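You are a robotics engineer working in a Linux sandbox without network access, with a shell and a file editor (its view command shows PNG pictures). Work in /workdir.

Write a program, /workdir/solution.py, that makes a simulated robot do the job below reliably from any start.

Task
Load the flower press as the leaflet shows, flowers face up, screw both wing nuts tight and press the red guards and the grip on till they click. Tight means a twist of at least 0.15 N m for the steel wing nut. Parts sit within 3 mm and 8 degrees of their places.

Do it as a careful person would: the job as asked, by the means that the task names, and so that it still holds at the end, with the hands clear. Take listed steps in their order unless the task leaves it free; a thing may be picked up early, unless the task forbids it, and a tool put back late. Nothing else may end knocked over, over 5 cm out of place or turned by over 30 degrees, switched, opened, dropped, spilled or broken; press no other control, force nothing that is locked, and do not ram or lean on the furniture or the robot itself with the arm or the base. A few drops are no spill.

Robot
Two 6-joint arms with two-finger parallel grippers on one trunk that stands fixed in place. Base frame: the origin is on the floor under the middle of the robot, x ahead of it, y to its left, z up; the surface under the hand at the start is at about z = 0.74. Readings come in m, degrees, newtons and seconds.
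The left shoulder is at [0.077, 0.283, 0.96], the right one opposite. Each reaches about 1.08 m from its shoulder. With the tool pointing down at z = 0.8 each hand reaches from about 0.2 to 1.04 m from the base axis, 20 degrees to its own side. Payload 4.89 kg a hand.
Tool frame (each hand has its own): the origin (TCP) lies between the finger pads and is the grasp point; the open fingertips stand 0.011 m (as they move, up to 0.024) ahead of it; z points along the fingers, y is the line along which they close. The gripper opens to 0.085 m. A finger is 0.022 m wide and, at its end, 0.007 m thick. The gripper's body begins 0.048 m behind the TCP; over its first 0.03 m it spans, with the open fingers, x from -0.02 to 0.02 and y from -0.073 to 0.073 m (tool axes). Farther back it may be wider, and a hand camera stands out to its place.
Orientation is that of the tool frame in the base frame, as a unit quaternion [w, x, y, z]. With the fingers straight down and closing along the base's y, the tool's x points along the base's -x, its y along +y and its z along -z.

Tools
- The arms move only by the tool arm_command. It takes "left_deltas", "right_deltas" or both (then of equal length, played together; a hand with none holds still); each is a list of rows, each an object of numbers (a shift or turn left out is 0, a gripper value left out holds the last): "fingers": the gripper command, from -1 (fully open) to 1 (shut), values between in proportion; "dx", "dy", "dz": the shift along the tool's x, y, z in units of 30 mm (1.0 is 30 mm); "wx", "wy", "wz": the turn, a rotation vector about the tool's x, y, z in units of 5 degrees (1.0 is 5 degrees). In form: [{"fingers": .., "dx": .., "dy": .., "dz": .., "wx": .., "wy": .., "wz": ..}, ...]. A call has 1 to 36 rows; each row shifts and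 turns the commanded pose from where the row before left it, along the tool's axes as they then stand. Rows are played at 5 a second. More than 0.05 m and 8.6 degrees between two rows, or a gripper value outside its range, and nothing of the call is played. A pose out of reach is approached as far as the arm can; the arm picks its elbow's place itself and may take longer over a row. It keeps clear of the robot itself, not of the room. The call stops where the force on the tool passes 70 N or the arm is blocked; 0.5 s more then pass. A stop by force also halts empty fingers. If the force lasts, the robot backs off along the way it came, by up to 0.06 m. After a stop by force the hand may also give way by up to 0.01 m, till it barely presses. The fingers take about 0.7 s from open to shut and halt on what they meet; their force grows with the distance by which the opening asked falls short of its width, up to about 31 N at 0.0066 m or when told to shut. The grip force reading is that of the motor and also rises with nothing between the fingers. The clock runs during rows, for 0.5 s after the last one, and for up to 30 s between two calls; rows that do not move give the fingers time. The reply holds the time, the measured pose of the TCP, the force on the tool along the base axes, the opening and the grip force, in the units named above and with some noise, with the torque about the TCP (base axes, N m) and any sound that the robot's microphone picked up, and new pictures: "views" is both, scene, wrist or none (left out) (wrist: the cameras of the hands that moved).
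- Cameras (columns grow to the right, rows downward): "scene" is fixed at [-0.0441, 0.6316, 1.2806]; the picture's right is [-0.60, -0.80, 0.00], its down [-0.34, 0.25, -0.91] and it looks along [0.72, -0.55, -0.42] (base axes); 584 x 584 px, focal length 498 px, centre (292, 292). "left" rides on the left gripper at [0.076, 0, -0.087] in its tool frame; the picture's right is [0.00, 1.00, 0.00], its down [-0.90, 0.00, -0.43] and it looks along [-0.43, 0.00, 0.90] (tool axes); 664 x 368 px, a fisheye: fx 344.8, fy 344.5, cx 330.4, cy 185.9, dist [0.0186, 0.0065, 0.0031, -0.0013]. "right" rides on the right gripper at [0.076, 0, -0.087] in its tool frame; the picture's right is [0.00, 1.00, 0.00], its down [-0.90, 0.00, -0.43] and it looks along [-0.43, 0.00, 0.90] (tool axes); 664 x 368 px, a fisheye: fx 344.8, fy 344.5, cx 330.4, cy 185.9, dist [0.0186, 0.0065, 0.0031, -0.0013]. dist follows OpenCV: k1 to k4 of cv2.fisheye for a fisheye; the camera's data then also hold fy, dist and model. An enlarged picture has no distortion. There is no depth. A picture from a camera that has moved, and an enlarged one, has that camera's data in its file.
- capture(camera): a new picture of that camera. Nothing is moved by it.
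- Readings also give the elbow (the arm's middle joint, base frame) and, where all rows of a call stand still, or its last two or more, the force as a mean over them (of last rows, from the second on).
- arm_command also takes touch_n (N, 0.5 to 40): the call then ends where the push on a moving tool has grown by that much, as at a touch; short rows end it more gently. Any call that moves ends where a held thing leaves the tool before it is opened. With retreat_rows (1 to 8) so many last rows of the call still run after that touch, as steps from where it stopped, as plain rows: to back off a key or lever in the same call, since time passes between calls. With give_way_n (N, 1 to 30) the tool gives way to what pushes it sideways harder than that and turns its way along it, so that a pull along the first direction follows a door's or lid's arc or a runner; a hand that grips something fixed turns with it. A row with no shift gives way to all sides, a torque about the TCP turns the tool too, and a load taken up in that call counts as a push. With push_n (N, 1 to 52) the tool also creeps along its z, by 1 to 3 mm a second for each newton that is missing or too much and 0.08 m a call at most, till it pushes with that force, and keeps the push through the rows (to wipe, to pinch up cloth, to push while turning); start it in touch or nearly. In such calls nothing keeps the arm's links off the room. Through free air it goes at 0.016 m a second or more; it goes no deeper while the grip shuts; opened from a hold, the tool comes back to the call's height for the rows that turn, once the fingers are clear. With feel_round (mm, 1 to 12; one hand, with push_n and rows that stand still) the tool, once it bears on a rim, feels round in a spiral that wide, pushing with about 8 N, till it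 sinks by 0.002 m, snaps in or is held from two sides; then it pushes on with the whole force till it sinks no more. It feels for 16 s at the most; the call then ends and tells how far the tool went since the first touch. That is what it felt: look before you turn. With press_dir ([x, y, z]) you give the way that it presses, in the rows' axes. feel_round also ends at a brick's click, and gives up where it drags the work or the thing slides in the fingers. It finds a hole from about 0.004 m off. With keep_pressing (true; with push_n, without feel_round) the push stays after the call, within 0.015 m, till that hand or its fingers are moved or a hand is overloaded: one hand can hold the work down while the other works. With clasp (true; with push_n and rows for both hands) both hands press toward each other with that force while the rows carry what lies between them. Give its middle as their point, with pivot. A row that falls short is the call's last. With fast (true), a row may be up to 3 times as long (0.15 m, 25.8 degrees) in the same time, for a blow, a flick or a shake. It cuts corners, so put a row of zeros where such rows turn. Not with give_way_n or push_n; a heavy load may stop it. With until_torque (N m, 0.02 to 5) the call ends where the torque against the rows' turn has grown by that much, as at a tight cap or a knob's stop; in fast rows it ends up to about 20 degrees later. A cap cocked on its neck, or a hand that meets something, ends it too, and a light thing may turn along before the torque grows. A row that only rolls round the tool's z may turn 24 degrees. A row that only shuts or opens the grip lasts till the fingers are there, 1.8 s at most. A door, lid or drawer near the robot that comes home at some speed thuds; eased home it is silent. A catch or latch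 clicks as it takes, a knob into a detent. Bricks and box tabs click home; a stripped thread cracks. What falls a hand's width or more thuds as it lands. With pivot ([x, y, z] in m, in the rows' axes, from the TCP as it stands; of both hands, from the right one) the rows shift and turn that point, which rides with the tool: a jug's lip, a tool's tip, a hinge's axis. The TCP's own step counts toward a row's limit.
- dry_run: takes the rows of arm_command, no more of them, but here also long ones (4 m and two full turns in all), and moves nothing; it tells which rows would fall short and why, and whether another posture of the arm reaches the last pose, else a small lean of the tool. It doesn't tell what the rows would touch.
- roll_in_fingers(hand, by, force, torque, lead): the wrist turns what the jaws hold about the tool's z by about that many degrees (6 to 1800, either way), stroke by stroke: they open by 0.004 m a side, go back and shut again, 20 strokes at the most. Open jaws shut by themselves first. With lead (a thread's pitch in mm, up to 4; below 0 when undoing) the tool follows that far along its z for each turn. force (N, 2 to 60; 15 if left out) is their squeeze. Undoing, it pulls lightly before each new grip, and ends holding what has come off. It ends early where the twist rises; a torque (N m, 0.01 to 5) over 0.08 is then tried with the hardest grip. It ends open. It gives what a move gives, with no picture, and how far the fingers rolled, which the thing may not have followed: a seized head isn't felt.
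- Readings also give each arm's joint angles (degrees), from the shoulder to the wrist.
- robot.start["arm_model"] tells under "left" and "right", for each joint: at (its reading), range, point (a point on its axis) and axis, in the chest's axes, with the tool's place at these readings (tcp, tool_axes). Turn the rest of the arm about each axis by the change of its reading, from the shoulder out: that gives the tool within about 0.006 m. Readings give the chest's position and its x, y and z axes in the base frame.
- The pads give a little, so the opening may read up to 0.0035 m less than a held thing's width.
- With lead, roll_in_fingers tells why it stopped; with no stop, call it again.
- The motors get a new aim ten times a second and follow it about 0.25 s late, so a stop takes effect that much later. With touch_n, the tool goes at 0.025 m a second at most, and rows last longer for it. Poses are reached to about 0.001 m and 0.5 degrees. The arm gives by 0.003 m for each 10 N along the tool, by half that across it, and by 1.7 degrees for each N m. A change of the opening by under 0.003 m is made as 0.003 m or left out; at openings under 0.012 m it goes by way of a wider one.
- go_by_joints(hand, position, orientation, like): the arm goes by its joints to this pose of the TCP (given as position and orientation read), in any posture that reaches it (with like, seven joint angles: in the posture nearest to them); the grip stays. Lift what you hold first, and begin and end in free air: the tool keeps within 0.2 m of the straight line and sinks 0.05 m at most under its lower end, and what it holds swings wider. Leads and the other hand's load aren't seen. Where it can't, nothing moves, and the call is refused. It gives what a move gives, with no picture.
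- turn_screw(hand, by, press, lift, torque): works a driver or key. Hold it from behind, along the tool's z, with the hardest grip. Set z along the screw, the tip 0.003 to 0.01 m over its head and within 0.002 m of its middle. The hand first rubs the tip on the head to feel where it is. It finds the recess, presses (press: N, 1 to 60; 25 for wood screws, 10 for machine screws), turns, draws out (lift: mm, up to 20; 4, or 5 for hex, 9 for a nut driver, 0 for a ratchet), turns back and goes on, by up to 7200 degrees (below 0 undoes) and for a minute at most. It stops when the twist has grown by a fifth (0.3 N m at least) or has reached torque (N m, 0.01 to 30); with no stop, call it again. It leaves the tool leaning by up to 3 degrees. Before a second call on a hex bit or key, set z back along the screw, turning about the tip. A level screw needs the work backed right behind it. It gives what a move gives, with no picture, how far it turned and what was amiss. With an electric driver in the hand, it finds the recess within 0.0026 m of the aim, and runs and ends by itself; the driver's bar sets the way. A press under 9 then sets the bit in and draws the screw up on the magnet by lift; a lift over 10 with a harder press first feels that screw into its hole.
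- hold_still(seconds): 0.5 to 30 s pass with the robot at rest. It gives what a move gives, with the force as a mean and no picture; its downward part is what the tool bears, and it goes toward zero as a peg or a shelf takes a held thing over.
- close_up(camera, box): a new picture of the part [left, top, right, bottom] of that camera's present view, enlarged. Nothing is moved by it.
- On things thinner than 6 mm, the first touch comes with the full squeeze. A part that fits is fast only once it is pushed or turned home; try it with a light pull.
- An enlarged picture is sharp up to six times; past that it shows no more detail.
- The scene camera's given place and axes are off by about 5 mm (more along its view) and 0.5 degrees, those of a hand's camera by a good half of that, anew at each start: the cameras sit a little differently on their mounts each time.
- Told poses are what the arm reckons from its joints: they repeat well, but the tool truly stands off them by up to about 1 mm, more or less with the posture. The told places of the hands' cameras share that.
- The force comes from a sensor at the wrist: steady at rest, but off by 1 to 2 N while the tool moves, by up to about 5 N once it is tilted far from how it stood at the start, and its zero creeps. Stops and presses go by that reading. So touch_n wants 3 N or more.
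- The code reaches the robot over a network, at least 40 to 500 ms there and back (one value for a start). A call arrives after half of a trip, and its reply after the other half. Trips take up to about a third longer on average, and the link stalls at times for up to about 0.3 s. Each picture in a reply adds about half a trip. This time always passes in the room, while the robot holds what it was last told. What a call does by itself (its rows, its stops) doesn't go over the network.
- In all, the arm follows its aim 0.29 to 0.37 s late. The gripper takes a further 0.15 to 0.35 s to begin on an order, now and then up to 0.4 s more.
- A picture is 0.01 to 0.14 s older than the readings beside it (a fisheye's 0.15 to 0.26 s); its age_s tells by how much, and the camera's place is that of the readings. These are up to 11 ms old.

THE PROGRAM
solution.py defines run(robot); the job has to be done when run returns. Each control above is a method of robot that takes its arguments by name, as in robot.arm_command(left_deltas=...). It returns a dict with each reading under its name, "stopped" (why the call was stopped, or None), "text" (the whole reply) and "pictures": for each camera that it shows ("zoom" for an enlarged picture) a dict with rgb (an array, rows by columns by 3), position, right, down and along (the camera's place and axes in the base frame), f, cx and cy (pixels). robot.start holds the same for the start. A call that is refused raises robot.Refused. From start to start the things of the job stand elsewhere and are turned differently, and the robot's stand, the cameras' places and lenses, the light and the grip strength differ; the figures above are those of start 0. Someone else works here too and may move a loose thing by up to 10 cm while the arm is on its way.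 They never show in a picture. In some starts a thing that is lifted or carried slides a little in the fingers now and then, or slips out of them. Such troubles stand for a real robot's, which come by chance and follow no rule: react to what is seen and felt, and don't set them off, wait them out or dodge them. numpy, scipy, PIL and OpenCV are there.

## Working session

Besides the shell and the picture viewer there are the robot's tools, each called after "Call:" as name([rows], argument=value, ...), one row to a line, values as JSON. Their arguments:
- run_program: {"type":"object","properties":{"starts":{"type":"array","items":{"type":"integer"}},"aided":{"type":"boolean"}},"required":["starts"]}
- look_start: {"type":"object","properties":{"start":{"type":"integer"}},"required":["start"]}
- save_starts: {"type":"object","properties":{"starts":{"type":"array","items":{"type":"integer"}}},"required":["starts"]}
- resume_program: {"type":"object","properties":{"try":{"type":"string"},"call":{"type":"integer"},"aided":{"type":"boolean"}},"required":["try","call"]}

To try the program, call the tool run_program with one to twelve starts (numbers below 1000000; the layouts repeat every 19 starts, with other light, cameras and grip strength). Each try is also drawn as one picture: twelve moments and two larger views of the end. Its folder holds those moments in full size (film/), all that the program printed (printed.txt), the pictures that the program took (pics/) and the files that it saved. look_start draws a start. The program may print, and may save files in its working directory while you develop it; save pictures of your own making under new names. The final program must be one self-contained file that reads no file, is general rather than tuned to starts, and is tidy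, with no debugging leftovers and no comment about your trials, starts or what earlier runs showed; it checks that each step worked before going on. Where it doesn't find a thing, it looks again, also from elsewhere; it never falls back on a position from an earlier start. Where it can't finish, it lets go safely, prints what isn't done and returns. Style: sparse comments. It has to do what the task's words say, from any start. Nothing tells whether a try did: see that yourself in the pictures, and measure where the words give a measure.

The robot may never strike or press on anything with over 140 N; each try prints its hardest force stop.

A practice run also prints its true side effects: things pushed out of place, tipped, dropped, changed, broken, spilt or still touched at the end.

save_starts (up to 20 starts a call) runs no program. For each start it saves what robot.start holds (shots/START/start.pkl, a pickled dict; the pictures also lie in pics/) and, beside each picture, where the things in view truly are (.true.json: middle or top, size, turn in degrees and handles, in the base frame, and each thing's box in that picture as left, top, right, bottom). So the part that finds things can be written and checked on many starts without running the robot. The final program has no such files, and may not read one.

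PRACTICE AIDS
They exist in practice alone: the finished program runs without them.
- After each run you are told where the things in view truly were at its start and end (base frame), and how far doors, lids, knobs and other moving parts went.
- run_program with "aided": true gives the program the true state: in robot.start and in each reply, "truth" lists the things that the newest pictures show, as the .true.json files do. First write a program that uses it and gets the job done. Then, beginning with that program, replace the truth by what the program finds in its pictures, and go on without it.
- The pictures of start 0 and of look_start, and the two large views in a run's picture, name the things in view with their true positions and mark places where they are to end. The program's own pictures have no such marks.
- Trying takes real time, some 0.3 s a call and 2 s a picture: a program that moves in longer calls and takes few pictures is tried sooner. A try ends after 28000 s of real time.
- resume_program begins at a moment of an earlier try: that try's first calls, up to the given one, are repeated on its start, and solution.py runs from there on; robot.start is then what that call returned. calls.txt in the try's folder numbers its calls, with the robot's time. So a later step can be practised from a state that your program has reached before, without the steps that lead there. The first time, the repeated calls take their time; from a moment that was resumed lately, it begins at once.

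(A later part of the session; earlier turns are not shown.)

```bash
cd /workdir; cat src/f_arm.py src/g_plan.py
```

```text
# ---------------------------------------------------------------- one arm

SHOULDER = np.array([0.06, 0.42, 0.96])
LONGEST, ROLL_RANGE = 0.805, 163


class Trouble(Exception):
    """A step did not work; the job looks again and goes on from what it sees."""


class GiveUp(Exception):
    """The job cannot be finished."""


def lean_and_yaw(R):
    return R[:, 2], heading(-(swing(-Z, R[:, 2]).T @ R)[:, 0])


def vantage(point, distance, yaw, tilt):
    """The tool pose from which the camera sees the point just clear of the fingers."""
    R = downward(yaw, tilt)
    return Pose(point - distance * R @ CAMERA_MOUNT.R @ turn(X, 8) @ Z - R @ CAMERA_MOUNT.p, R)


class Arm:
    def __init__(self, robot, name):
        self.robot, self.name = robot, name
        self.side = 1 if name == 'left' else -1
        self.shoulder = SHOULDER * [1, self.side, 1]
        self.rest = Pose([0.5, 0.5 * self.side, 1.0], downward())
        self.lens = robot.start['pictures'][name]
        self.camera_error, self.bias = np.zeros(6), np.zeros(3)
        self.load, self.clicked = None, False
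        self.read(robot.start)
        self.aim = self.pose

    def read(self, reply):
        get = lambda key: reply[f'{self.name}_{key}']
        w, x, y, z = get('orientation')
        self.pose = Pose(get('position') + self.bias, Rotation.from_quat([x, y, z, w]).as_matrix())
        self.force, self.moment, self.opening = get('contact_force'), get('moment'), get('grip_width')
        self.clicked |= any(line.startswith('heard') and ('snap' in line or 'click' in line)
                            for line in reply.get('text', '').split('\n'))
        self.reply = reply

    @property
    def carried(self):
        return self.load.at(self.pose * self.load.pose)

    def wrist(self, pose):
        """The wrist's middle, the way out from the shoulder, and the way of the wrist's first link."""
        z = pose.R[:, 2]
        middle = pose.p - 0.242 * z
        x, y, _ = middle - self.shoulder
        azimuth = np.arctan2(y, x) + self.side * np.arcsin(min(1, 0.134 / np.hypot(x, y)))
        out = np.array([np.cos(azimuth), np.sin(azimuth), 0])
        link = (z @ out) * Z - z[2] * out
        return middle, out, link / np.sqrt(link @ link)

    def posture(self, pose):
        """How far the arm is stretched, the wrist's roll and the arm's heading at this pose."""
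        middle, out, link = self.wrist(pose)
        span, (x, y, _) = middle - 0.1 * link - self.shoulder, link @ pose.R
        return np.hypot(span @ out, span[2]), heading((-x, y)), heading(out)

    def joints(self, pose):
        """Middles of balls of 6 cm radius that cover the wrist and the forearm's end."""
        middle, out, link = self.wrist(pose)
        bend = middle - 0.1 * link
        forearm = bend + 0.127 * self.side * np.cross(Z, out)
        return np.array([middle + 0.07 * pose.R[:, 2], middle, bend, (bend + forearm) / 2, forearm,
                         forearm - 0.1 * out, forearm - 0.2 * out])

    def cloud(self):
        hand = [self.pose(box(*b)) for b in gripper_boxes(self.opening)]
        return np.vstack(hand + [joint + 0.06 * unit(box(*[(-1, 0, 1)] * 3)) for joint in self.joints(self.pose)])

    def strain(self, pose, reserve=0.0):
        """The cost of standing at this pose; infinite where the arm cannot."""
        (stretch, roll, _), across = self.posture(pose), -pose.p[1] * self.side
        if not 0.25 < stretch < LONGEST - reserve or abs(roll) > ROLL_RANGE or across > 0.22:
            return np.inf
        return 10 * max(0, stretch - 0.76) + abs(roll) / 400 + 2 * max(0, across)

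    def drawn_in(self, pose):
        stretch, _, azimuth = self.posture(pose)
        return pose.shifted(turn(Z, azimuth) @ X * 1.1 * min(0, LONGEST + 0.005 - stretch))

    def path(self, start, goal, step=0.04, degrees=8):
        """Poses along a straight line, turning the way that the wrist's range allows."""
        ends = []
        for pose in (start, goal):
            lean, yaw = lean_and_yaw(pose.R)
            _, roll, azimuth = self.posture(pose)
            ends.append((lean, azimuth - roll + wrap(yaw - azimuth + roll)))
        (lean0, yaw0), (lean1, yaw1) = ends
        leaning = angle(lean0, lean1)
        spin = np.hypot(leaning, abs(yaw1 - yaw0) + leaning * angle(lean0, -Z) / 100)
        count = int(np.ceil(max(np.linalg.norm(goal.p - start.p) / step, spin / degrees, 1e-6)))
        return [Pose(start.p + t * (goal.p - start.p),
                     swing(-Z, turn(np.cross(lean0, lean1), t * leaning) @ lean0) @ downward(yaw0 + t * (yaw1 - yaw0)))
                for t in np.arange(1, count + 1) / count]

    def follow(self, poses, opening=None, still=1, **options):
        """Plays the poses as rows. Tells whether the arm stopped early."""
        rows, first, poses = [], self.aim, list(poses)
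        poses += poses[-1:] * still
        for a, b in zip([self.aim] + poses, poses):
            d = a.inverse() * b
            values = np.concatenate([d.p / 0.03, np.degrees(Rotation.from_matrix(d.R).as_rotvec()) / 5])
            rows.append(dict(zip(('dx', 'dy', 'dz', 'wx', 'wy', 'wz'), np.round(values, 6).tolist())))
        if opening is not None:
            rows[0]['fingers'] = float(np.clip(1 - 2 * opening / 0.085, -1, 1))
        for i in range(0, len(rows), 36):
            self.read(self.robot.arm_command(**{self.name + '_deltas': rows[i:i + 36]}, **options))
            if self.reply['stopped']:
                break
        stopped = bool(self.reply['stopped'])
        self.aim = self.pose if stopped or 'push_n' in options else poses[-1]
        if stopped and 'touch_n' in options:
            near = min(poses, key=lambda pose: np.linalg.norm(pose.p - self.pose.p))
            way = unit(poses[-1].p - first.p)
            self.aim = near.shifted(way * (way @ (self.pose.p - near.p)))
        if self.load and ('left the tool' in str(self.reply['stopped']) or self.opening < 0.004):
            raise Trouble(f'the {self.load.name} slipped out')
        return stopped

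    def move(self, goal):
        return self.follow(self.path(self.aim, goal))

    def feel(self, goal, newtons=4, slow=0.012):
        """Goes toward the goal, the last part slowly. Tells whether it touched something."""
        way = goal.p - self.aim.p
        near = goal.shifted(-unit(way) * min(slow, np.linalg.norm(way)))
        return self.follow(self.path(self.aim, near, 0.005) + self.path(near, goal, 0.0015), touch_n=newtons)

    def push(self, newtons, poses=None, **options):
        """Presses straight down, at rest or along these poses."""
        down = (self.aim.R.T @ -Z).tolist()
        return self.follow(poses or [self.aim] * 5, push_n=newtons, press_dir=down, **options)

    def turning(self, degrees, about, step=5):
        """Poses of a clockwise turn about the upright through this point."""
        turns = np.linspace(0, degrees, int(np.ceil(abs(degrees) / step)) + 1)[1:]
        return [Pose(about, turn(-Z, t)) * Pose(-about) * self.aim for t in turns]

    def settle(self, goal):
        """Moves to the goal and corrects what the arm misses it by."""
        for tolerance in (0.45, 0.55, 0.65, 0.75, 0.85, 1.5):
            if self.move(goal):
                break
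            spin = np.degrees(Rotation.from_matrix(goal.R.T @ self.pose.R).as_rotvec())
            shift = self.pose.p - goal.p
            shifted = max(np.hypot(*shift[:2]), abs(shift[2]) / 1.5) > tolerance * MM
            turned = max(abs(spin[2]) * 2, np.hypot(*spin[:2])) > tolerance
            if not (shifted or turned):
                return
            self.aim = Pose(self.pose.p if shifted else goal.p, self.pose.R if turned else goal.R)
        raise Trouble(f'the {self.name} hand does not come to its place')

    def grip(self, opening):
        self.load = None
        self.follow([self.aim], opening, still=0)
        return self.opening

    def look(self, at=None, width=1.0):
        """An enlarged picture about this point, some width metres across."""
        centre, half = np.array([332.0, 184.0]), 184
        camera = self.pose * CAMERA_MOUNT
        if at is not None:
            lens = View(dict(self.lens, position=camera.p, **dict(zip(('right', 'down', 'along'), camera.R.T))), self.camera_error)
            half = int(np.clip(lens.f * width / 2 / np.linalg.norm(at - camera.p), 56, 184))
            centre = np.clip(lens.project(at), half, [664 - half, 368 - half]).round()
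        reply = self.robot.close_up(camera=self.name, box=[int(v) for v in (*(centre - half), *(centre + half))])
        picture = reply['pictures']['zoom']
        offset = picture['position'] - camera.p
        self.bias, self.pose, self.aim = self.bias + offset, self.pose.shifted(offset), self.aim.shifted(offset)
        return prepare(View(picture, self.camera_error, self.pose, self.opening))


# ---------------------------------------------------------------- planning (gaps and depths in mm)

Hold = namedtuple('Hold', 'width z deepest least lean drop')
HOLDS = {'sheet': Hold(45, 2, 7, 0.5, 36, 25), 'top': Hold(48, 6, 6, 0, 36, 25), 'base': Hold(56, 10, 7, 0, 0, 0),
         'washer': Hold(24, 2.5, 5.5, 0.7, 36, 7), 'nut': Hold(38, 13, 7, 3, 4, 3), 'guard': Hold(14, 9, 5, 1, 25, 3),
         'grip': Hold(28, 26, 7, 2, 56, 3)}
LEANS = (0, 10, -10, 20, -20, 35, -35, 45, -45, 55, -55)
SPARE = 10
NOTHING = np.zeros((0, 3))
STANDOFF = Pose(-Z * 0.04)

Grasp = namedtuple('Grasp', 'cost held depth')
Place = namedtuple('Place', 'cost pose rise lean drop spin')
Move = namedtuple('Move', 'cost arm grasp place drop')


def height_of(pose, boxes):
    return (pose.p[2] - TABLE) / MM + (boxes * pose.R[2][:, None]).min(2).sum(1).min()


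def bounds(shape):
    return np.array([np.stack([piece.min(0), piece.max(0)], 1) for piece in shape.pieces + shape.screens]) / MM


class Space:
    """Obstacles as points; rails and unknown lumps, which fingers had better avoid; and grasps that have failed."""

    def __init__(self, clouds, rails=NOTHING, lumps=NOTHING, failed=()):
        self.known, self.rails, self.lumps, self.failed = np.vstack(clouds), rails, lumps, failed
        self.points = np.vstack([self.known, lumps])

    def gap(self, pose, boxes, points=None):
        points = self.points if points is None else points
        local = pose.inverse()(points[points[:, 2] > TABLE + (height_of(pose, boxes) - 25) * MM]) / MM
        local = local[((local > boxes.min((0, 2)) - 25) & (local < boxes.max((0, 2)) + 25)).all(1)]
        outside = np.maximum(np.maximum(boxes[:, None, :, 0] - local, local - boxes[:, None, :, 1]), 0)
        return np.sqrt((outside ** 2).sum(2).min(initial=625))

    def room(self, arm, tool, opening):
        """The gap between the arm and anything else; beyond the fingers 6 mm more are kept."""
        boxes, joints = gripper_boxes(opening), arm.joints(tool)
        near = self.points[self.points[:, 2] > joints[:, 2].min() - 0.09]
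        wrist = min(joints[:, 2].min() - TABLE, cdist(joints, near).min(initial=1)) / MM - 60
        body = min(self.gap(tool, boxes[:3]), height_of(tool, boxes[:3]), wrist)
        return min(body - 6, self.gap(tool, boxes[3:], self.known), height_of(tool, boxes[3:]) + 4)

    def free(self, arm, tool, opening, margin):
        if arm.load:
            pose, boxes = tool * arm.load.pose, bounds(arm.load.shape)
            if min(self.gap(pose, boxes), height_of(pose, boxes) - 12) < margin:
                return False
        return self.room(arm, tool, opening) >= margin and height_of(tool, gripper_boxes(opening)) >= margin + 12

    def route(self, arm, goal, opening):
        """Three legs of poses that go up, across and down, no higher than is needed."""
        start = arm.aim
        for margin in (12, 4):
            for floor in min(start.p[2], goal.p[2]) + np.arange(0, 0.3, 0.02):
                over = [arm.drawn_in(pose.shifted(Z * max(0, floor - pose.p[2]))) for pose in (start, goal)]
                across = [arm.drawn_in(pose) for pose in over[:1] + arm.path(*over, step=0.02)]
                if all(self.free(arm, pose, opening, margin) for pose in across):
                    legs = [arm.path(start, over[0]), map(arm.drawn_in, arm.path(*over, 0.036)), arm.path(over[1], goal)]
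                    return [leg + leg[-1:] for leg in map(list, legs)]
        raise Trouble(f'the {arm.name} hand finds no free way')


def closing_axes(thing):
    length, side, axis = thing.pose.R.T
    if thing.kind in BOARDS:
        level = unit(np.cross(Z, length)) * np.sign(axis[2])
        return [side] + [unit(side + level), level] * bool(angle(side, level) > 4)
    if thing.kind == 'nut':
        return [length]
    if abs(axis[2]) > 0.98:
        return [without(turn(Z, yaw) @ X, axis) for yaw in range(0, 180, 15)]
    return [turn(axis, degrees) @ unit(np.cross(axis, Z)) for degrees in (0, -12, 12)]


def pad_point(depth, down, width):
    """The middle of the line across the pad that lies this far above its lowest corner."""
    x = np.sign(down[0]) * (11 - min(22, depth / max(abs(down[0]), 1e-6)) / 2)
    back = (depth + max(0, depth - 22 * abs(down[0]))) / down[2] / 2
    return np.array([x * MM, 0, finger_reach(width * MM) - back * MM])


def grasps(thing):
    """Ways to take a thing, each with the thing's pose in the tool frame."""
    hold, (length, _, axis), board = HOLDS[thing.kind], thing.pose.R.T, thing.kind in BOARDS
    up = axis if board or thing.kind == 'washer' else Z
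    fingers = gripper_boxes((hold.width + SPARE) * MM)[3:]
    for y, flip, lean in itertools.product(closing_axes(thing), (1, -1), LEANS):
        R = axes(y * flip, turn(y, lean) @ without(-up, y))
        down, uneven = R.T @ without(-up, y), hold.width / 2 * abs(y @ up) * board
        for rank, offset in enumerate((10, -10, 30, -30, 50) if board else (0,)):
            contact = thing.pose(Z * hold.z * MM) - length * np.sign(length @ R[:, 0]) * offset * MM
            tool = lambda depth: Pose(contact - R @ pad_point(depth + uneven, down, hold.width), R)
            deepest = hold.deepest - max(0, 0.7 - height_of(tool(hold.deepest), fingers))
            for depth in {deepest, min(deepest, hold.least + 2.7)} if deepest >= hold.least else ():
                cost = (abs(lean) + angle(R[:, 2], -Z)) / 50 + 0.15 * rank + 0.1 * uneven + 0.2 * (hold.deepest - depth)
                for shift in (0, -3, 3):
                    yield Grasp(cost + abs(shift) / 6, Pose(Y * shift * MM) * tool(depth).inverse() * thing.pose, depth)


def place_strain(arm, place, held):
    tool = place.pose * held.inverse()
    if angle(tool.R[:, 2], -Z) > place.lean or arm.posture(tool)[1] + place.spin > ROLL_RANGE:
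        return np.inf
    return place.cost + arm.strain(tool) + arm.strain(tool.shifted(Z * place.rise)) / 2


def release_height(arm, place, held, width, space):
    """How far above its place the thing has to be let go for the hand to stay clear, or None."""
    def clear(drop):
        tool = place.pose.shifted(Z * drop * MM) * held.inverse()
        return height_of(tool, gripper_boxes(width * MM)) > 0 and all(
            space.room(arm, tool, opening * MM) >= 1 for opening in (width + SPARE, width))

    return next(filter(clear, range(place.drop + 1))) if clear(place.drop) else None


def plan(arms, thing, places, before, after):
    """The cheapest way to bring the thing to one of the places, or None. The spaces are with and without it."""
    width, best = HOLDS[thing.kind].width, Move(np.inf, None, None, None, None)
    upright = places[0].pose.R[2] if places else Z
    picks = [(grasp.cost + arm.strain(tool) + arm.strain((tool * STANDOFF).shifted(Z * 0.01)) / 2, arm, grasp, tool)
             for grasp in grasps(thing) if places and angle(grasp.held.R @ upright, -Z) <= places[0].lean
             for tool in [thing.pose * grasp.held.inverse()] for arm in arms]
    for cost, arm, grasp, tool in sorted(picks, key=lambda pick: pick[0]):
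        if cost + min(place.cost for place in places) >= best.cost:
            break
        room = before.room(arm, tool, (width + SPARE) * MM)
        if room < 1:
            continue
        hand = gripper_boxes((width + SPARE) * MM)
        cost += 0.3 * max(0, 4 - room) + 0.3 * (before.gap(tool, hand, before.rails) < 2) + 2 * (before.gap(tool, hand, before.lumps) < 1)
        cost += 1.5 * sum(apart(tool.p, p.p) < 0.012 and angle(tool.R[:, 2], p.R[:, 2]) < 8 and
                          abs(tool.R[:, 1] @ p.R[:, 1]) > 0.93 for p in before.failed)
        held = Pose(-Y * grasp.held(thing.shape.middle)[1]) * grasp.held
        options = [(cost + place_strain(arm, place, held), place) for place in places if cost + place.cost < best.cost]
        for total, place in sorted(options, key=lambda option: option[0])[:60]:
            drop = release_height(arm, place, held, width, after) if total < best.cost else None
            if drop is not None and total + 0.06 * drop < best.cost:
                best = Move(total + 0.06 * drop, arm, grasp, place, drop)
    return best if best.arm else None


def over_press(press, x, height, R=downward()):
    return Pose(press.pose([x * MM, 0, height * MM]), R)


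@cache
def stop_poses(end):
    """Costs and poses of shut fingers beside this end of the stack, on the side to which tightening turns it."""
    found, gap = [], Space([skin(slab(157, 48.5, STACK_TOP, 2)) + Z, SHAPES['base'].cloud + Z]).gap
    for lean, bearing, roll in itertools.product((25, 35, 45), range(-25, 126, 25), range(0, 360, 45)):
        z = turn(Z, -bearing) @ turn(Y, lean * end) @ -Z
        tool = Pose(np.array([65 * end, -30 * end, 48]) * MM - z * finger_reach(0), axes(without(Y, z), z) @ turn(Z, roll))
        while gap(tool.shifted(Z), gripper_boxes(0)) < 1.5:
            tool = tool.shifted(-Y * end * MM)
        slack = abs(tool(Z * finger_reach(0))[1]) / MM - 33
        found.append(((abs(lean - 35) + abs(bearing - 50) / 2) / 40 + slack / 6, tool))
    return found


def teams(arms, press, x, space, reserve=0.0):
    """Ways to tighten the nut at x, best first: the turning arm, the other arm and its pose as a stop."""
    found, low, high = [], over_press(press, x, 95), over_press(press, x, 140)
    rings = [(56, z) for z in range(70, 340, 10)] + [(100, z) for z in range(163, 215, 10)]
    swept = Space([lathe(*rings) + press.pose([x * MM, 0, 0])])
    for (cost, stop), (worker, helper) in itertools.product(stop_poses(-np.sign(x)), (arms, arms[::-1])):
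        stop = press.pose * stop
        cost += worker.strain(high, reserve) + helper.strain(stop, reserve) + helper.strain(stop * STANDOFF, reserve)
        if cost < np.inf:
            gap = min(cdist(helper.joints(stop), worker.joints(low)).min() / MM - 120, 2 * swept.room(helper, stop, 0) + 20)
            found += [(cost + max(0, 60 - gap) / 15, worker, helper, stop)] * bool(gap > 30)
    return (team[1:] for team in sorted(found, key=lambda team: team[0]) if space.room(team[2], team[3], 0) >= 1)


def handy(arms, press, reserve=0.0):
    """Whether both hands reach the press's middle, and one of them each stud from straight above."""
    reaches = lambda arm, *where: arm.strain(over_press(press, *where), reserve) < np.inf
    leaning = [turn(press.pose.R[:, 1], lean) @ downward() for lean in (0, 20, -20)]
    return (all(any(reaches(arm, x, 152) for arm in arms) for x in (-STUD_X, 0, STUD_X)) and
            all(any(reaches(arm, 0, 135, R) for R in leaning) for arm in arms))
```

```bash
cd /workdir; sed -n 1,340p src/h_job.py
```

```text
# ---------------------------------------------------------------- the job

Step = namedtuple('Step', 'name x z')
PLATES = ('divider', 'pink', 'divider', 'yellow', 'divider', 'blue', 'divider', 'purple', 'divider', 'top')
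STEPS = [Step(name, 0, BASE_TOP + i * SHEET) for i, name in enumerate(PLATES)]
STEPS += [Step(name, x, z) for name, z in (('washer', STACK_TOP), ('nut', 76), ('guard', 94.5)) for x in (-STUD_X, STUD_X)]
STEPS += [Step('grip', 0, STACK_TOP - 6)]
HOME = {'nut': STACK_TOP + 5, 'guard': 92, 'grip': STACK_TOP - 10}
OPEN, FORK, FORK_OPEN, TIGHT = 0.085, 0.018, 0.046, 0.29
LEVEL = np.eye(3)

SURVEY = [(0.57, 0.42, 15), (0.69, 0.47, 12), (0.76, 0.42, -6), (0.69, 0.27, 12), (0.76, 0.12, -6), (0.69, 0.07, 12), (0.57, 0.12, 15)]
ROUNDABOUT = [(0.25, 0, 22), (0.22, -75, 0), (0.28, -130, -5), (0.25, -30, -22), (0.2, 0, 0), (0.25, 40, -20),
              (0.28, 120, -5), (0.22, 75, 18)]


def kind_of(name):
    return name if name in SHAPES else 'sheet'


class Job:
    def __init__(self, robot):
        self.arms = [Arm(robot, 'left'), Arm(robot, 'right')]
        self.ground, self.press = Ground(), None
        self.things, self.parts, self.failed = [], [], []
        self.todo = list(STEPS)
        self.taken = self.lost = self.offered = None

    # ------------------------------------------------------------ moving about

    def known(self):
        return self.things + [self.press] * bool(self.press)

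    def boards(self):
        return [thing for thing in self.things if thing.kind in BOARDS]

    def space(self, *but, more=()):
        clouds = [thing.cloud() for thing in self.known() if thing not in but]
        return Space([*clouds, self.ground.walls, *more], *map(self.ground.points, (Ground.RAIL, Ground.LUMP)), self.failed)

    def travel(self, arm, goal, opening=None, beside=False):
        """Moves a hand through free air; the other one goes to rest first, unless it is to stay beside it."""
        other = self.arms[arm is self.arms[0]]
        if not beside:
            self.rest(other)
        space = self.space(arm.load and self.taken[0], more=[other.cloud()])
        if opening is not None and abs(opening - arm.opening) < 0.003:
            opening = None
        for _ in range(2):
            up, across, down = space.route(arm, goal, max(arm.opening, opening or 0))
            if (arm.follow(up + across + down, still=0) if opening is None else
                    arm.follow(up, still=0) or arm.follow(across + down, opening, max(0, 7 - len(across + down)))):
                raise Trouble(f'the {arm.name} hand was stopped on its way')
            if np.linalg.norm(arm.pose.p - goal.p) < 0.004 and np.trace(goal.R.T @ arm.pose.R) > 2.997:
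                arm.aim = arm.aim.shifted(0.4 * (arm.pose.p - arm.aim.p))
                return
            arm.aim = arm.pose
        raise Trouble(f'the {arm.name} hand does not come to its place')

    def rest(self, arm):
        if np.linalg.norm(arm.aim.p - arm.rest.p) > 0.01:
            self.travel(arm, arm.rest, beside=True)

    # ------------------------------------------------------------ looking

    def survey(self, arm, shift=(0, 0, 0), yaw=0):
        views = []
        for x, y, tilt in SURVEY:
            R = downward(yaw * arm.side, tilt)
            eye = (np.array([x, y, 1.1]) + shift) * [1, arm.side, 1]
            self.travel(arm, arm.drawn_in(Pose(eye - R @ CAMERA_MOUNT.p, R)), OPEN)
            views.append(arm.look())
        return views

    def views_of(self, point, distance, count=2, width=1.0, but=None):
        """Pictures of the point from sides that differ and from which nothing hides it."""
        space, others = self.space(), self.space(but).points
        others = others[(others[:, 2] > point[2] + 0.008) & (np.linalg.norm(others - point, axis=1) > 0.03)] - point
        options = []
        for arm, yaw, tilt, more in itertools.product(self.arms, range(-90, 91, 30), (-6, -22, -38), (0, 0.04, 0.1)):
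            pose = vantage(point, distance + more, heading(point - arm.shoulder) + yaw, tilt)
            cost = arm.strain(pose) + 12 * more - tilt / 40 - 2 * arm.side * point[1] + 0.3 * (arm.aim.p[0] < 0.51)
            if cost < np.inf:
                ray = unit(pose(CAMERA_MOUNT.p) - point)
                hidden = np.linalg.norm(np.cross(others, ray), axis=1).min(initial=1) < 0.015
                options.append((cost + 2 * hidden, arm, pose, ray))
        views, rays = [], []
        while options and len(views) < count:
            options.sort(key=lambda o: -o[0] - sum(2 * max(0, 1 - angle(o[3], ray) / 40) + 5 * (o[1] is not arm) for ray in rays))
            _, chosen, pose, ray = options.pop()
            if space.free(chosen, pose, OPEN, 10):
                arm = chosen
                self.travel(arm, pose, OPEN)
                views.append(arm.look(point, width))
                rays.append(ray)
        return views

    def inspect(self, thing):
        size = thing.shape.size.max()
        views = self.views_of(thing.middle, 0.15 + size / 2, width=size + 0.09, but=thing)
        return bool(views) and examine(thing, views, True)

    def confirm(self, thing):
        """Looks at a known thing from close by, and forgets it if it is not there."""
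        middle = thing.middle
        if not self.inspect(thing):
            self.things.remove(thing)
            self.lost = middle
        return thing in self.things

    def missing(self):
        """What is still needed and not known; a blank sheet may be a missing flower that lies face down."""
        known = Counter(thing.name for thing in self.things)
        missing = Counter(step.name for step in self.todo) - known
        return missing + Counter(blank=sum(missing[name] for name in FLOWERS) - known['blank'])

    def adopt(self, candidates, close_by):
        """Adds the best of the candidates to the known things, as far as such things are missing."""
        for thing in sorted(candidates, key=lambda thing: -thing.quality):
            present = self.known() + [part.at(self.press.pose * part.pose) for part in self.parts]
            new = lambda: self.missing()[thing.name] and not any(coincide(thing, other) for other in present)
            if new() and (not close_by or self.inspect(thing) and new()):
                self.things.append(thing)

    def search(self, views, levels, close_by=True, whole=False, thorough=False):
        kinds = {kind_of(name) for name in self.missing()}
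        self.adopt(find_boards(kinds & set(BOARDS), views, [TABLE + level * MM for level in levels], thorough), close_by)
        if kinds - set(BOARDS):
            spots = lumps(views, level_grid((0.75, 0), 0.68, TABLE + 0.009, 0.002), self.known())
            spots = [spot for spot in spots if lookup(self.ground.table, self.ground.cells(spot))][:40]
            spots += list(self.press.pose(box(range(-45, 46, 15), (-10, 10), (STACK_TOP + 7,)))) * (len(self.parts) >= len(PLATES))
            self.adopt(find_small(sorted(kinds - set(BOARDS)), views, spots), close_by)
        self.ground.update(views, self.known(), whole)

    def calibrate(self, arm, views):
        """Finds how the hand's camera sits, from pictures taken round some sheets."""
        for attempt in range(3):
            sheets = [thing for thing in find_boards(['sheet'], views, [TABLE + 0.014]) if thing.name != 'blank']
            if sheets:
                middle = min(sheets, key=lambda t: apart(t.middle, (0.68, 0.3 * arm.side)) + angle(t.pose.R[:, 2], Z) / 100).middle
                for distance, yaw, tilt in ROUNDABOUT:
                    pose = vantage(middle, distance, yaw, tilt)
                    if arm.strain(pose) < np.inf and self.space().free(arm, pose, OPEN, 12):
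                        self.travel(arm, pose, OPEN)
                        views = views + [arm.look()]
                if calibrate(sorted(sheets, key=lambda t: apart(t.middle, middle))[:3], views) > 0.5:
                    return
            arm.camera_error[:] = 0
            views = self.survey(arm, (-0.02 * attempt, 0.03, 0))
        raise Trouble(f'the {arm.name} camera could not be calibrated')

    def look_around(self):
        """Calibrates both cameras and finds the press and its parts."""
        views = []
        for arm in self.arms:
            own = self.survey(arm)
            self.things = find_boards(['base'], own, [TABLE + 0.014])
            self.calibrate(arm, own)
            views += own
        self.things = []
        for attempt in range(3):
            bases = find_boards(['base'], views, [TABLE + 0.014])
            if bases:
                self.press = bases[0]
                self.adopt(find_boards(['sheet', 'top'], views, [TABLE + 0.014]), False)
                self.ground.update(views, self.known(), True)
                self.search(views, (), False, True)
                return
            views = self.survey_anew(attempt)
        raise Trouble('the base of the press was not found')

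    def survey_anew(self, attempt):
        shift, yaw = (((0.03, 0.05, -0.03), -15), ((-0.04, -0.05, -0.05), 20), ((0, 0.1, 0), 0))[attempt % 3]
        return [view for arm in self.arms for view in self.survey(arm, shift, yaw)]

    def look_for_lost(self):
        """Looks round the place where a thing went missing, then over the whole table."""
        point, self.lost = np.array([*self.lost[:2], TABLE + 0.02]), None
        wanted = sum(self.missing().values())
        views = self.views_of(point, 0.33, 4, but=self.press)
        self.search(views, (14, 36, 60, 95) if apart(point, self.press.middle) < 0.2 else (14,), thorough=True)
        if sum(self.missing().values()) >= wanted:
            self.search(self.survey_anew(0), (14,))

    def choose(self, things, step):
        """The one that was last handled, else the one that is easiest to bring to the step's seat."""
        def effort(thing):
            move = self.plan(thing, self.seats(step)) if len(things) > 1 else None
            return (move.cost if move else 20) + 3 * apart(thing.middle, self.press.middle)

        return self.taken[0] if self.taken and self.taken[0] in things else min(things, key=effort)

    def fetch(self, step):
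        """A thing for this step whose pose has just been taken from close by."""
        name = step.name
        for attempt in range(6):
            if self.lost is not None:
                self.look_for_lost()
            names = [name] + ['blank'] * (name in FLOWERS and self.missing()[name])
            named = [thing for thing in self.things if thing.name in names]
            if not named:
                self.search(self.survey_anew(attempt + 1), (14, 50), thorough=attempt > 1)
                continue
            thing = self.choose(named, step)
            if self.confirm(thing) and thing.name in names:
                return thing
        raise GiveUp(f'no {name} can be found')

    def fit_press(self, views):
        first = Pose([*self.press.pose.p[:2], TABLE], turn(Z, heading(self.press.pose.R[:, 0])))
        pose, quality = fit(self.press.shape, first, views, (3, 3, 0.5, 0.05, 0.05, 3))
        if quality > 0.45:
            self.press.pose = Pose(pose.p, turn(Z, heading(pose.R[:, 0])))
        return quality > 0.45

    def see_press(self, views=None):
        """Takes the press's pose anew, and looks further afield if it has been moved."""
        centre = lambda: self.press.pose(Z * 0.045)
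        views = views or self.views_of(centre(), 0.24, but=self.press)
        for attempt in range(3):
            if self.fit_press(views):
                return
            wide = self.survey_anew(attempt) if attempt else self.views_of(centre(), 0.36, 3, but=self.press)
            self.press.pose = find_press(self.press, self.parts, wide)
            views = self.views_of(centre(), 0.24, but=self.press)
        raise Trouble('the press cannot be found')

    def see_part(self, step, pose, spread):
        """The step's part in the press's frame if it is seen about at this pose there, else None."""
        part = Thing(kind_of(step.name), pose)
        others = [other for other in self.parts if other.step != step]
        self.press.shape = press_shape(others + [part])
        try:
            views = self.views_of(self.press.pose(part.middle * [0.6, 1, 1]), 0.23, but=self.press)
            self.see_press(views)
        finally:
            self.press.shape = press_shape(self.parts)
        shape = part.shape if part.kind != 'grip' else SHAPES['head']
        guesses = [(self.press.pose * pose * Pose(R=turn(Z, yaw)), (1, 1, spread, 2, 1, 1 if part.kind in BOARDS else 15))
                   for yaw in (range(0, 180, 30) if part.kind == 'nut' else (0,))]
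        part.pose, part.quality = best_of(shape, guesses, views)
        if part.quality < SURE[part.kind] - 0.05 or not identify(part, views) or part.name != step.name:
            return None
        seen = self.press.pose.inverse() * part.pose
        if apart(seen.p, pose.p) > 0.003 or angle(seen.R[:, 2], Z) > 8:
            return None
        height = step.z * MM if part.kind in BOARDS else seen.p[2]
        part.pose, part.step = Pose([*seen.p[:2], height], turn(Z, heading(seen.R[:, 0]))), step
        return part

    def note(self, part):
        self.parts = [other for other in self.parts if other.step != part.step] + [part]
        self.press.shape = press_shape(self.parts)

    def see_load(self, arm, width=1.0):
        """Takes the held thing's pose in the hand anew. Returns the picture, with that thing masked."""
        view, (thing, frame) = arm.look(arm.carried.middle, width), (arm.carried, arm.pose.R)
        pose, quality = fit(thing.shape, thing.pose, [view], (2, 0.7, 1.5, 2, 5, 2), frame=frame)
        if quality < 0.7:
            slid, _ = best_of(thing.shape, [(thing.pose, (s, 1, s, 4, 2.5 * s, 3)) for s in (4, 8, 12)], [view], frame=frame)
            pose, quality = max((pose, quality), (slid, agreement(thing.shape, slid, [view]) - 0.05), key=lambda r: r[1])
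        if quality < 0.4:
            raise Trouble(f'the {thing.name} is not seen in the hand')
        arm.load.pose = arm.pose.inverse() * pose
        return masked(view, arm.carried)

    # ------------------------------------------------------------ planning

    def seats(self, step):
        kind = kind_of(step.name)
        flowers = [heading(part.pose.R[:, 0]) for part in self.parts if part.name in FLOWERS]
        yaws = range(0, 360, 180 if kind in BOARDS else 15)
        if step.name in FLOWERS and flowers:
            yaws = [180 * round(flowers[0] / 180)]
        rise = (STUD_TOP + 15 - step.z) * MM if kind != 'grip' else 0.03
        return [Place(0, self.press.pose * Pose(np.array([step.x, 0, step.z]) * MM, turn(Z, yaw)), rise, HOLDS[kind].lean,
                      HOLDS[kind].drop, 180 * (kind == 'nut')) for yaw in yaws]

    def spots(self, thing, near, rests, margin, step=0.015):
        """Places on bare table for the thing in these attitudes, the nearest first."""
        bare, places = self.ground.bareness([t for t in self.known() if t is not thing]), []
        grid = level_grid(near, 0.3, TABLE, step).reshape(-1, 3)
        for cost, R in rests:
            cloud = SHAPES[thing.kind].cloud @ R.T
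            centres = grid[lookup(bare, self.ground.cells(grid)) > margin]
            room = lookup(bare, self.ground.cells(centres[:, None] + cloud[::7])).min(1)
            places += [Place(cost + 12 * apart(p, near) + 40 * max(0, 2 * margin - free), Pose(p - Z * cloud[:, 2].min(), R),
                             0.04, 56, 8 if thing.kind in BOARDS else 5, 0) for p, free in zip(centres, room) if free >= margin]
        return sorted(places, key=lambda place: place.cost)

    def plan(self, thing, places):
        return plan(self.arms, thing, places, self.space(), self.space(thing))

    def onward(self, thing, places, leads_on, tries=6):
        """The best move to one of the places from which the work can go on."""
        for _ in range(tries):
            move = self.plan(thing, places[:400])
            if not move or leads_on(thing.at(move.place.pose)):
                return move
            places = [place for place in places if apart(place.pose.p, move.place.pose.p) > 0.02]

    def detour(self, thing, seats):
        """A move that sets the thing down where, and how, it is easier to bring to its seat."""
        near = (thing.middle + [0.62, seats[0].pose.p[1], 0]) / 2
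        margin = 0.008 if thing.kind in BOARDS else 0.012
        up = thing.pose.R[2]
        if thing.kind == 'grip':
            attitude = lying(0)
        else:
            # What is let go within 30 degrees of upright rights itself.
            attitude = turn(np.cross(up, Z), np.clip(angle(up, Z) - 78, 0, 30))

        def seatable(moved):
            if thing.kind != 'grip':
                moved = moved.at(Pose([*moved.pose.p[:2], TABLE], moved.pose.R @ attitude.T))
            return plan(self.arms, moved, seats, self.space(thing, more=[moved.cloud()]), self.space(thing))

        move = self.onward(thing, self.spots(thing, near, [(0, turn(Z, yaw) @ attitude) for yaw in YAWS], margin), seatable)
        if move or thing.kind in BOARDS:
            return move
        places = self.spots(thing, near, [(0, lying(yaw)) for yaw in (-130, -90, -50)], 0.02)
        return self.plan(thing, [place for place in places if apart(place.pose.p, thing.pose.p) > 0.03][:400])

    def turning_over(self, sheet):
        """A move that stands the sheet on one end, leaning so that it falls onto its other face."""
        flat = self.spots(sheet, (sheet.middle + [0.68, 0, 0]) / 2, [(0, turn(Z, yaw)) for yaw in YAWS], 0.008)[:400]
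        stands = [Pose(-X * 0.073, turn(Y, -75)) * Pose([0.075, 0, 0.004], turn(Y, 180) @ turn(Z, end)) for end in (0, 180)]
        moves = [self.plan(sheet, [place._replace(pose=place.pose * stand) for place in flat]) for stand in stands]
        return min(filter(None, moves), key=lambda move: move.cost, default=None)

    def hemmed_in(self, thing):
        """Whether nothing but other loose things keeps the fingers from this one."""
        lifted = [Place(0, thing.pose.shifted(Z * 0.02), 0, 56, 0, 0)]
        alone = self.space(*self.things)
        return bool(plan(self.arms, thing, lifted, alone, alone)) and not self.plan(thing, lifted)

    def workable(self, press, reserve=0.0):
        space = self.space(self.press, *self.boards())
```

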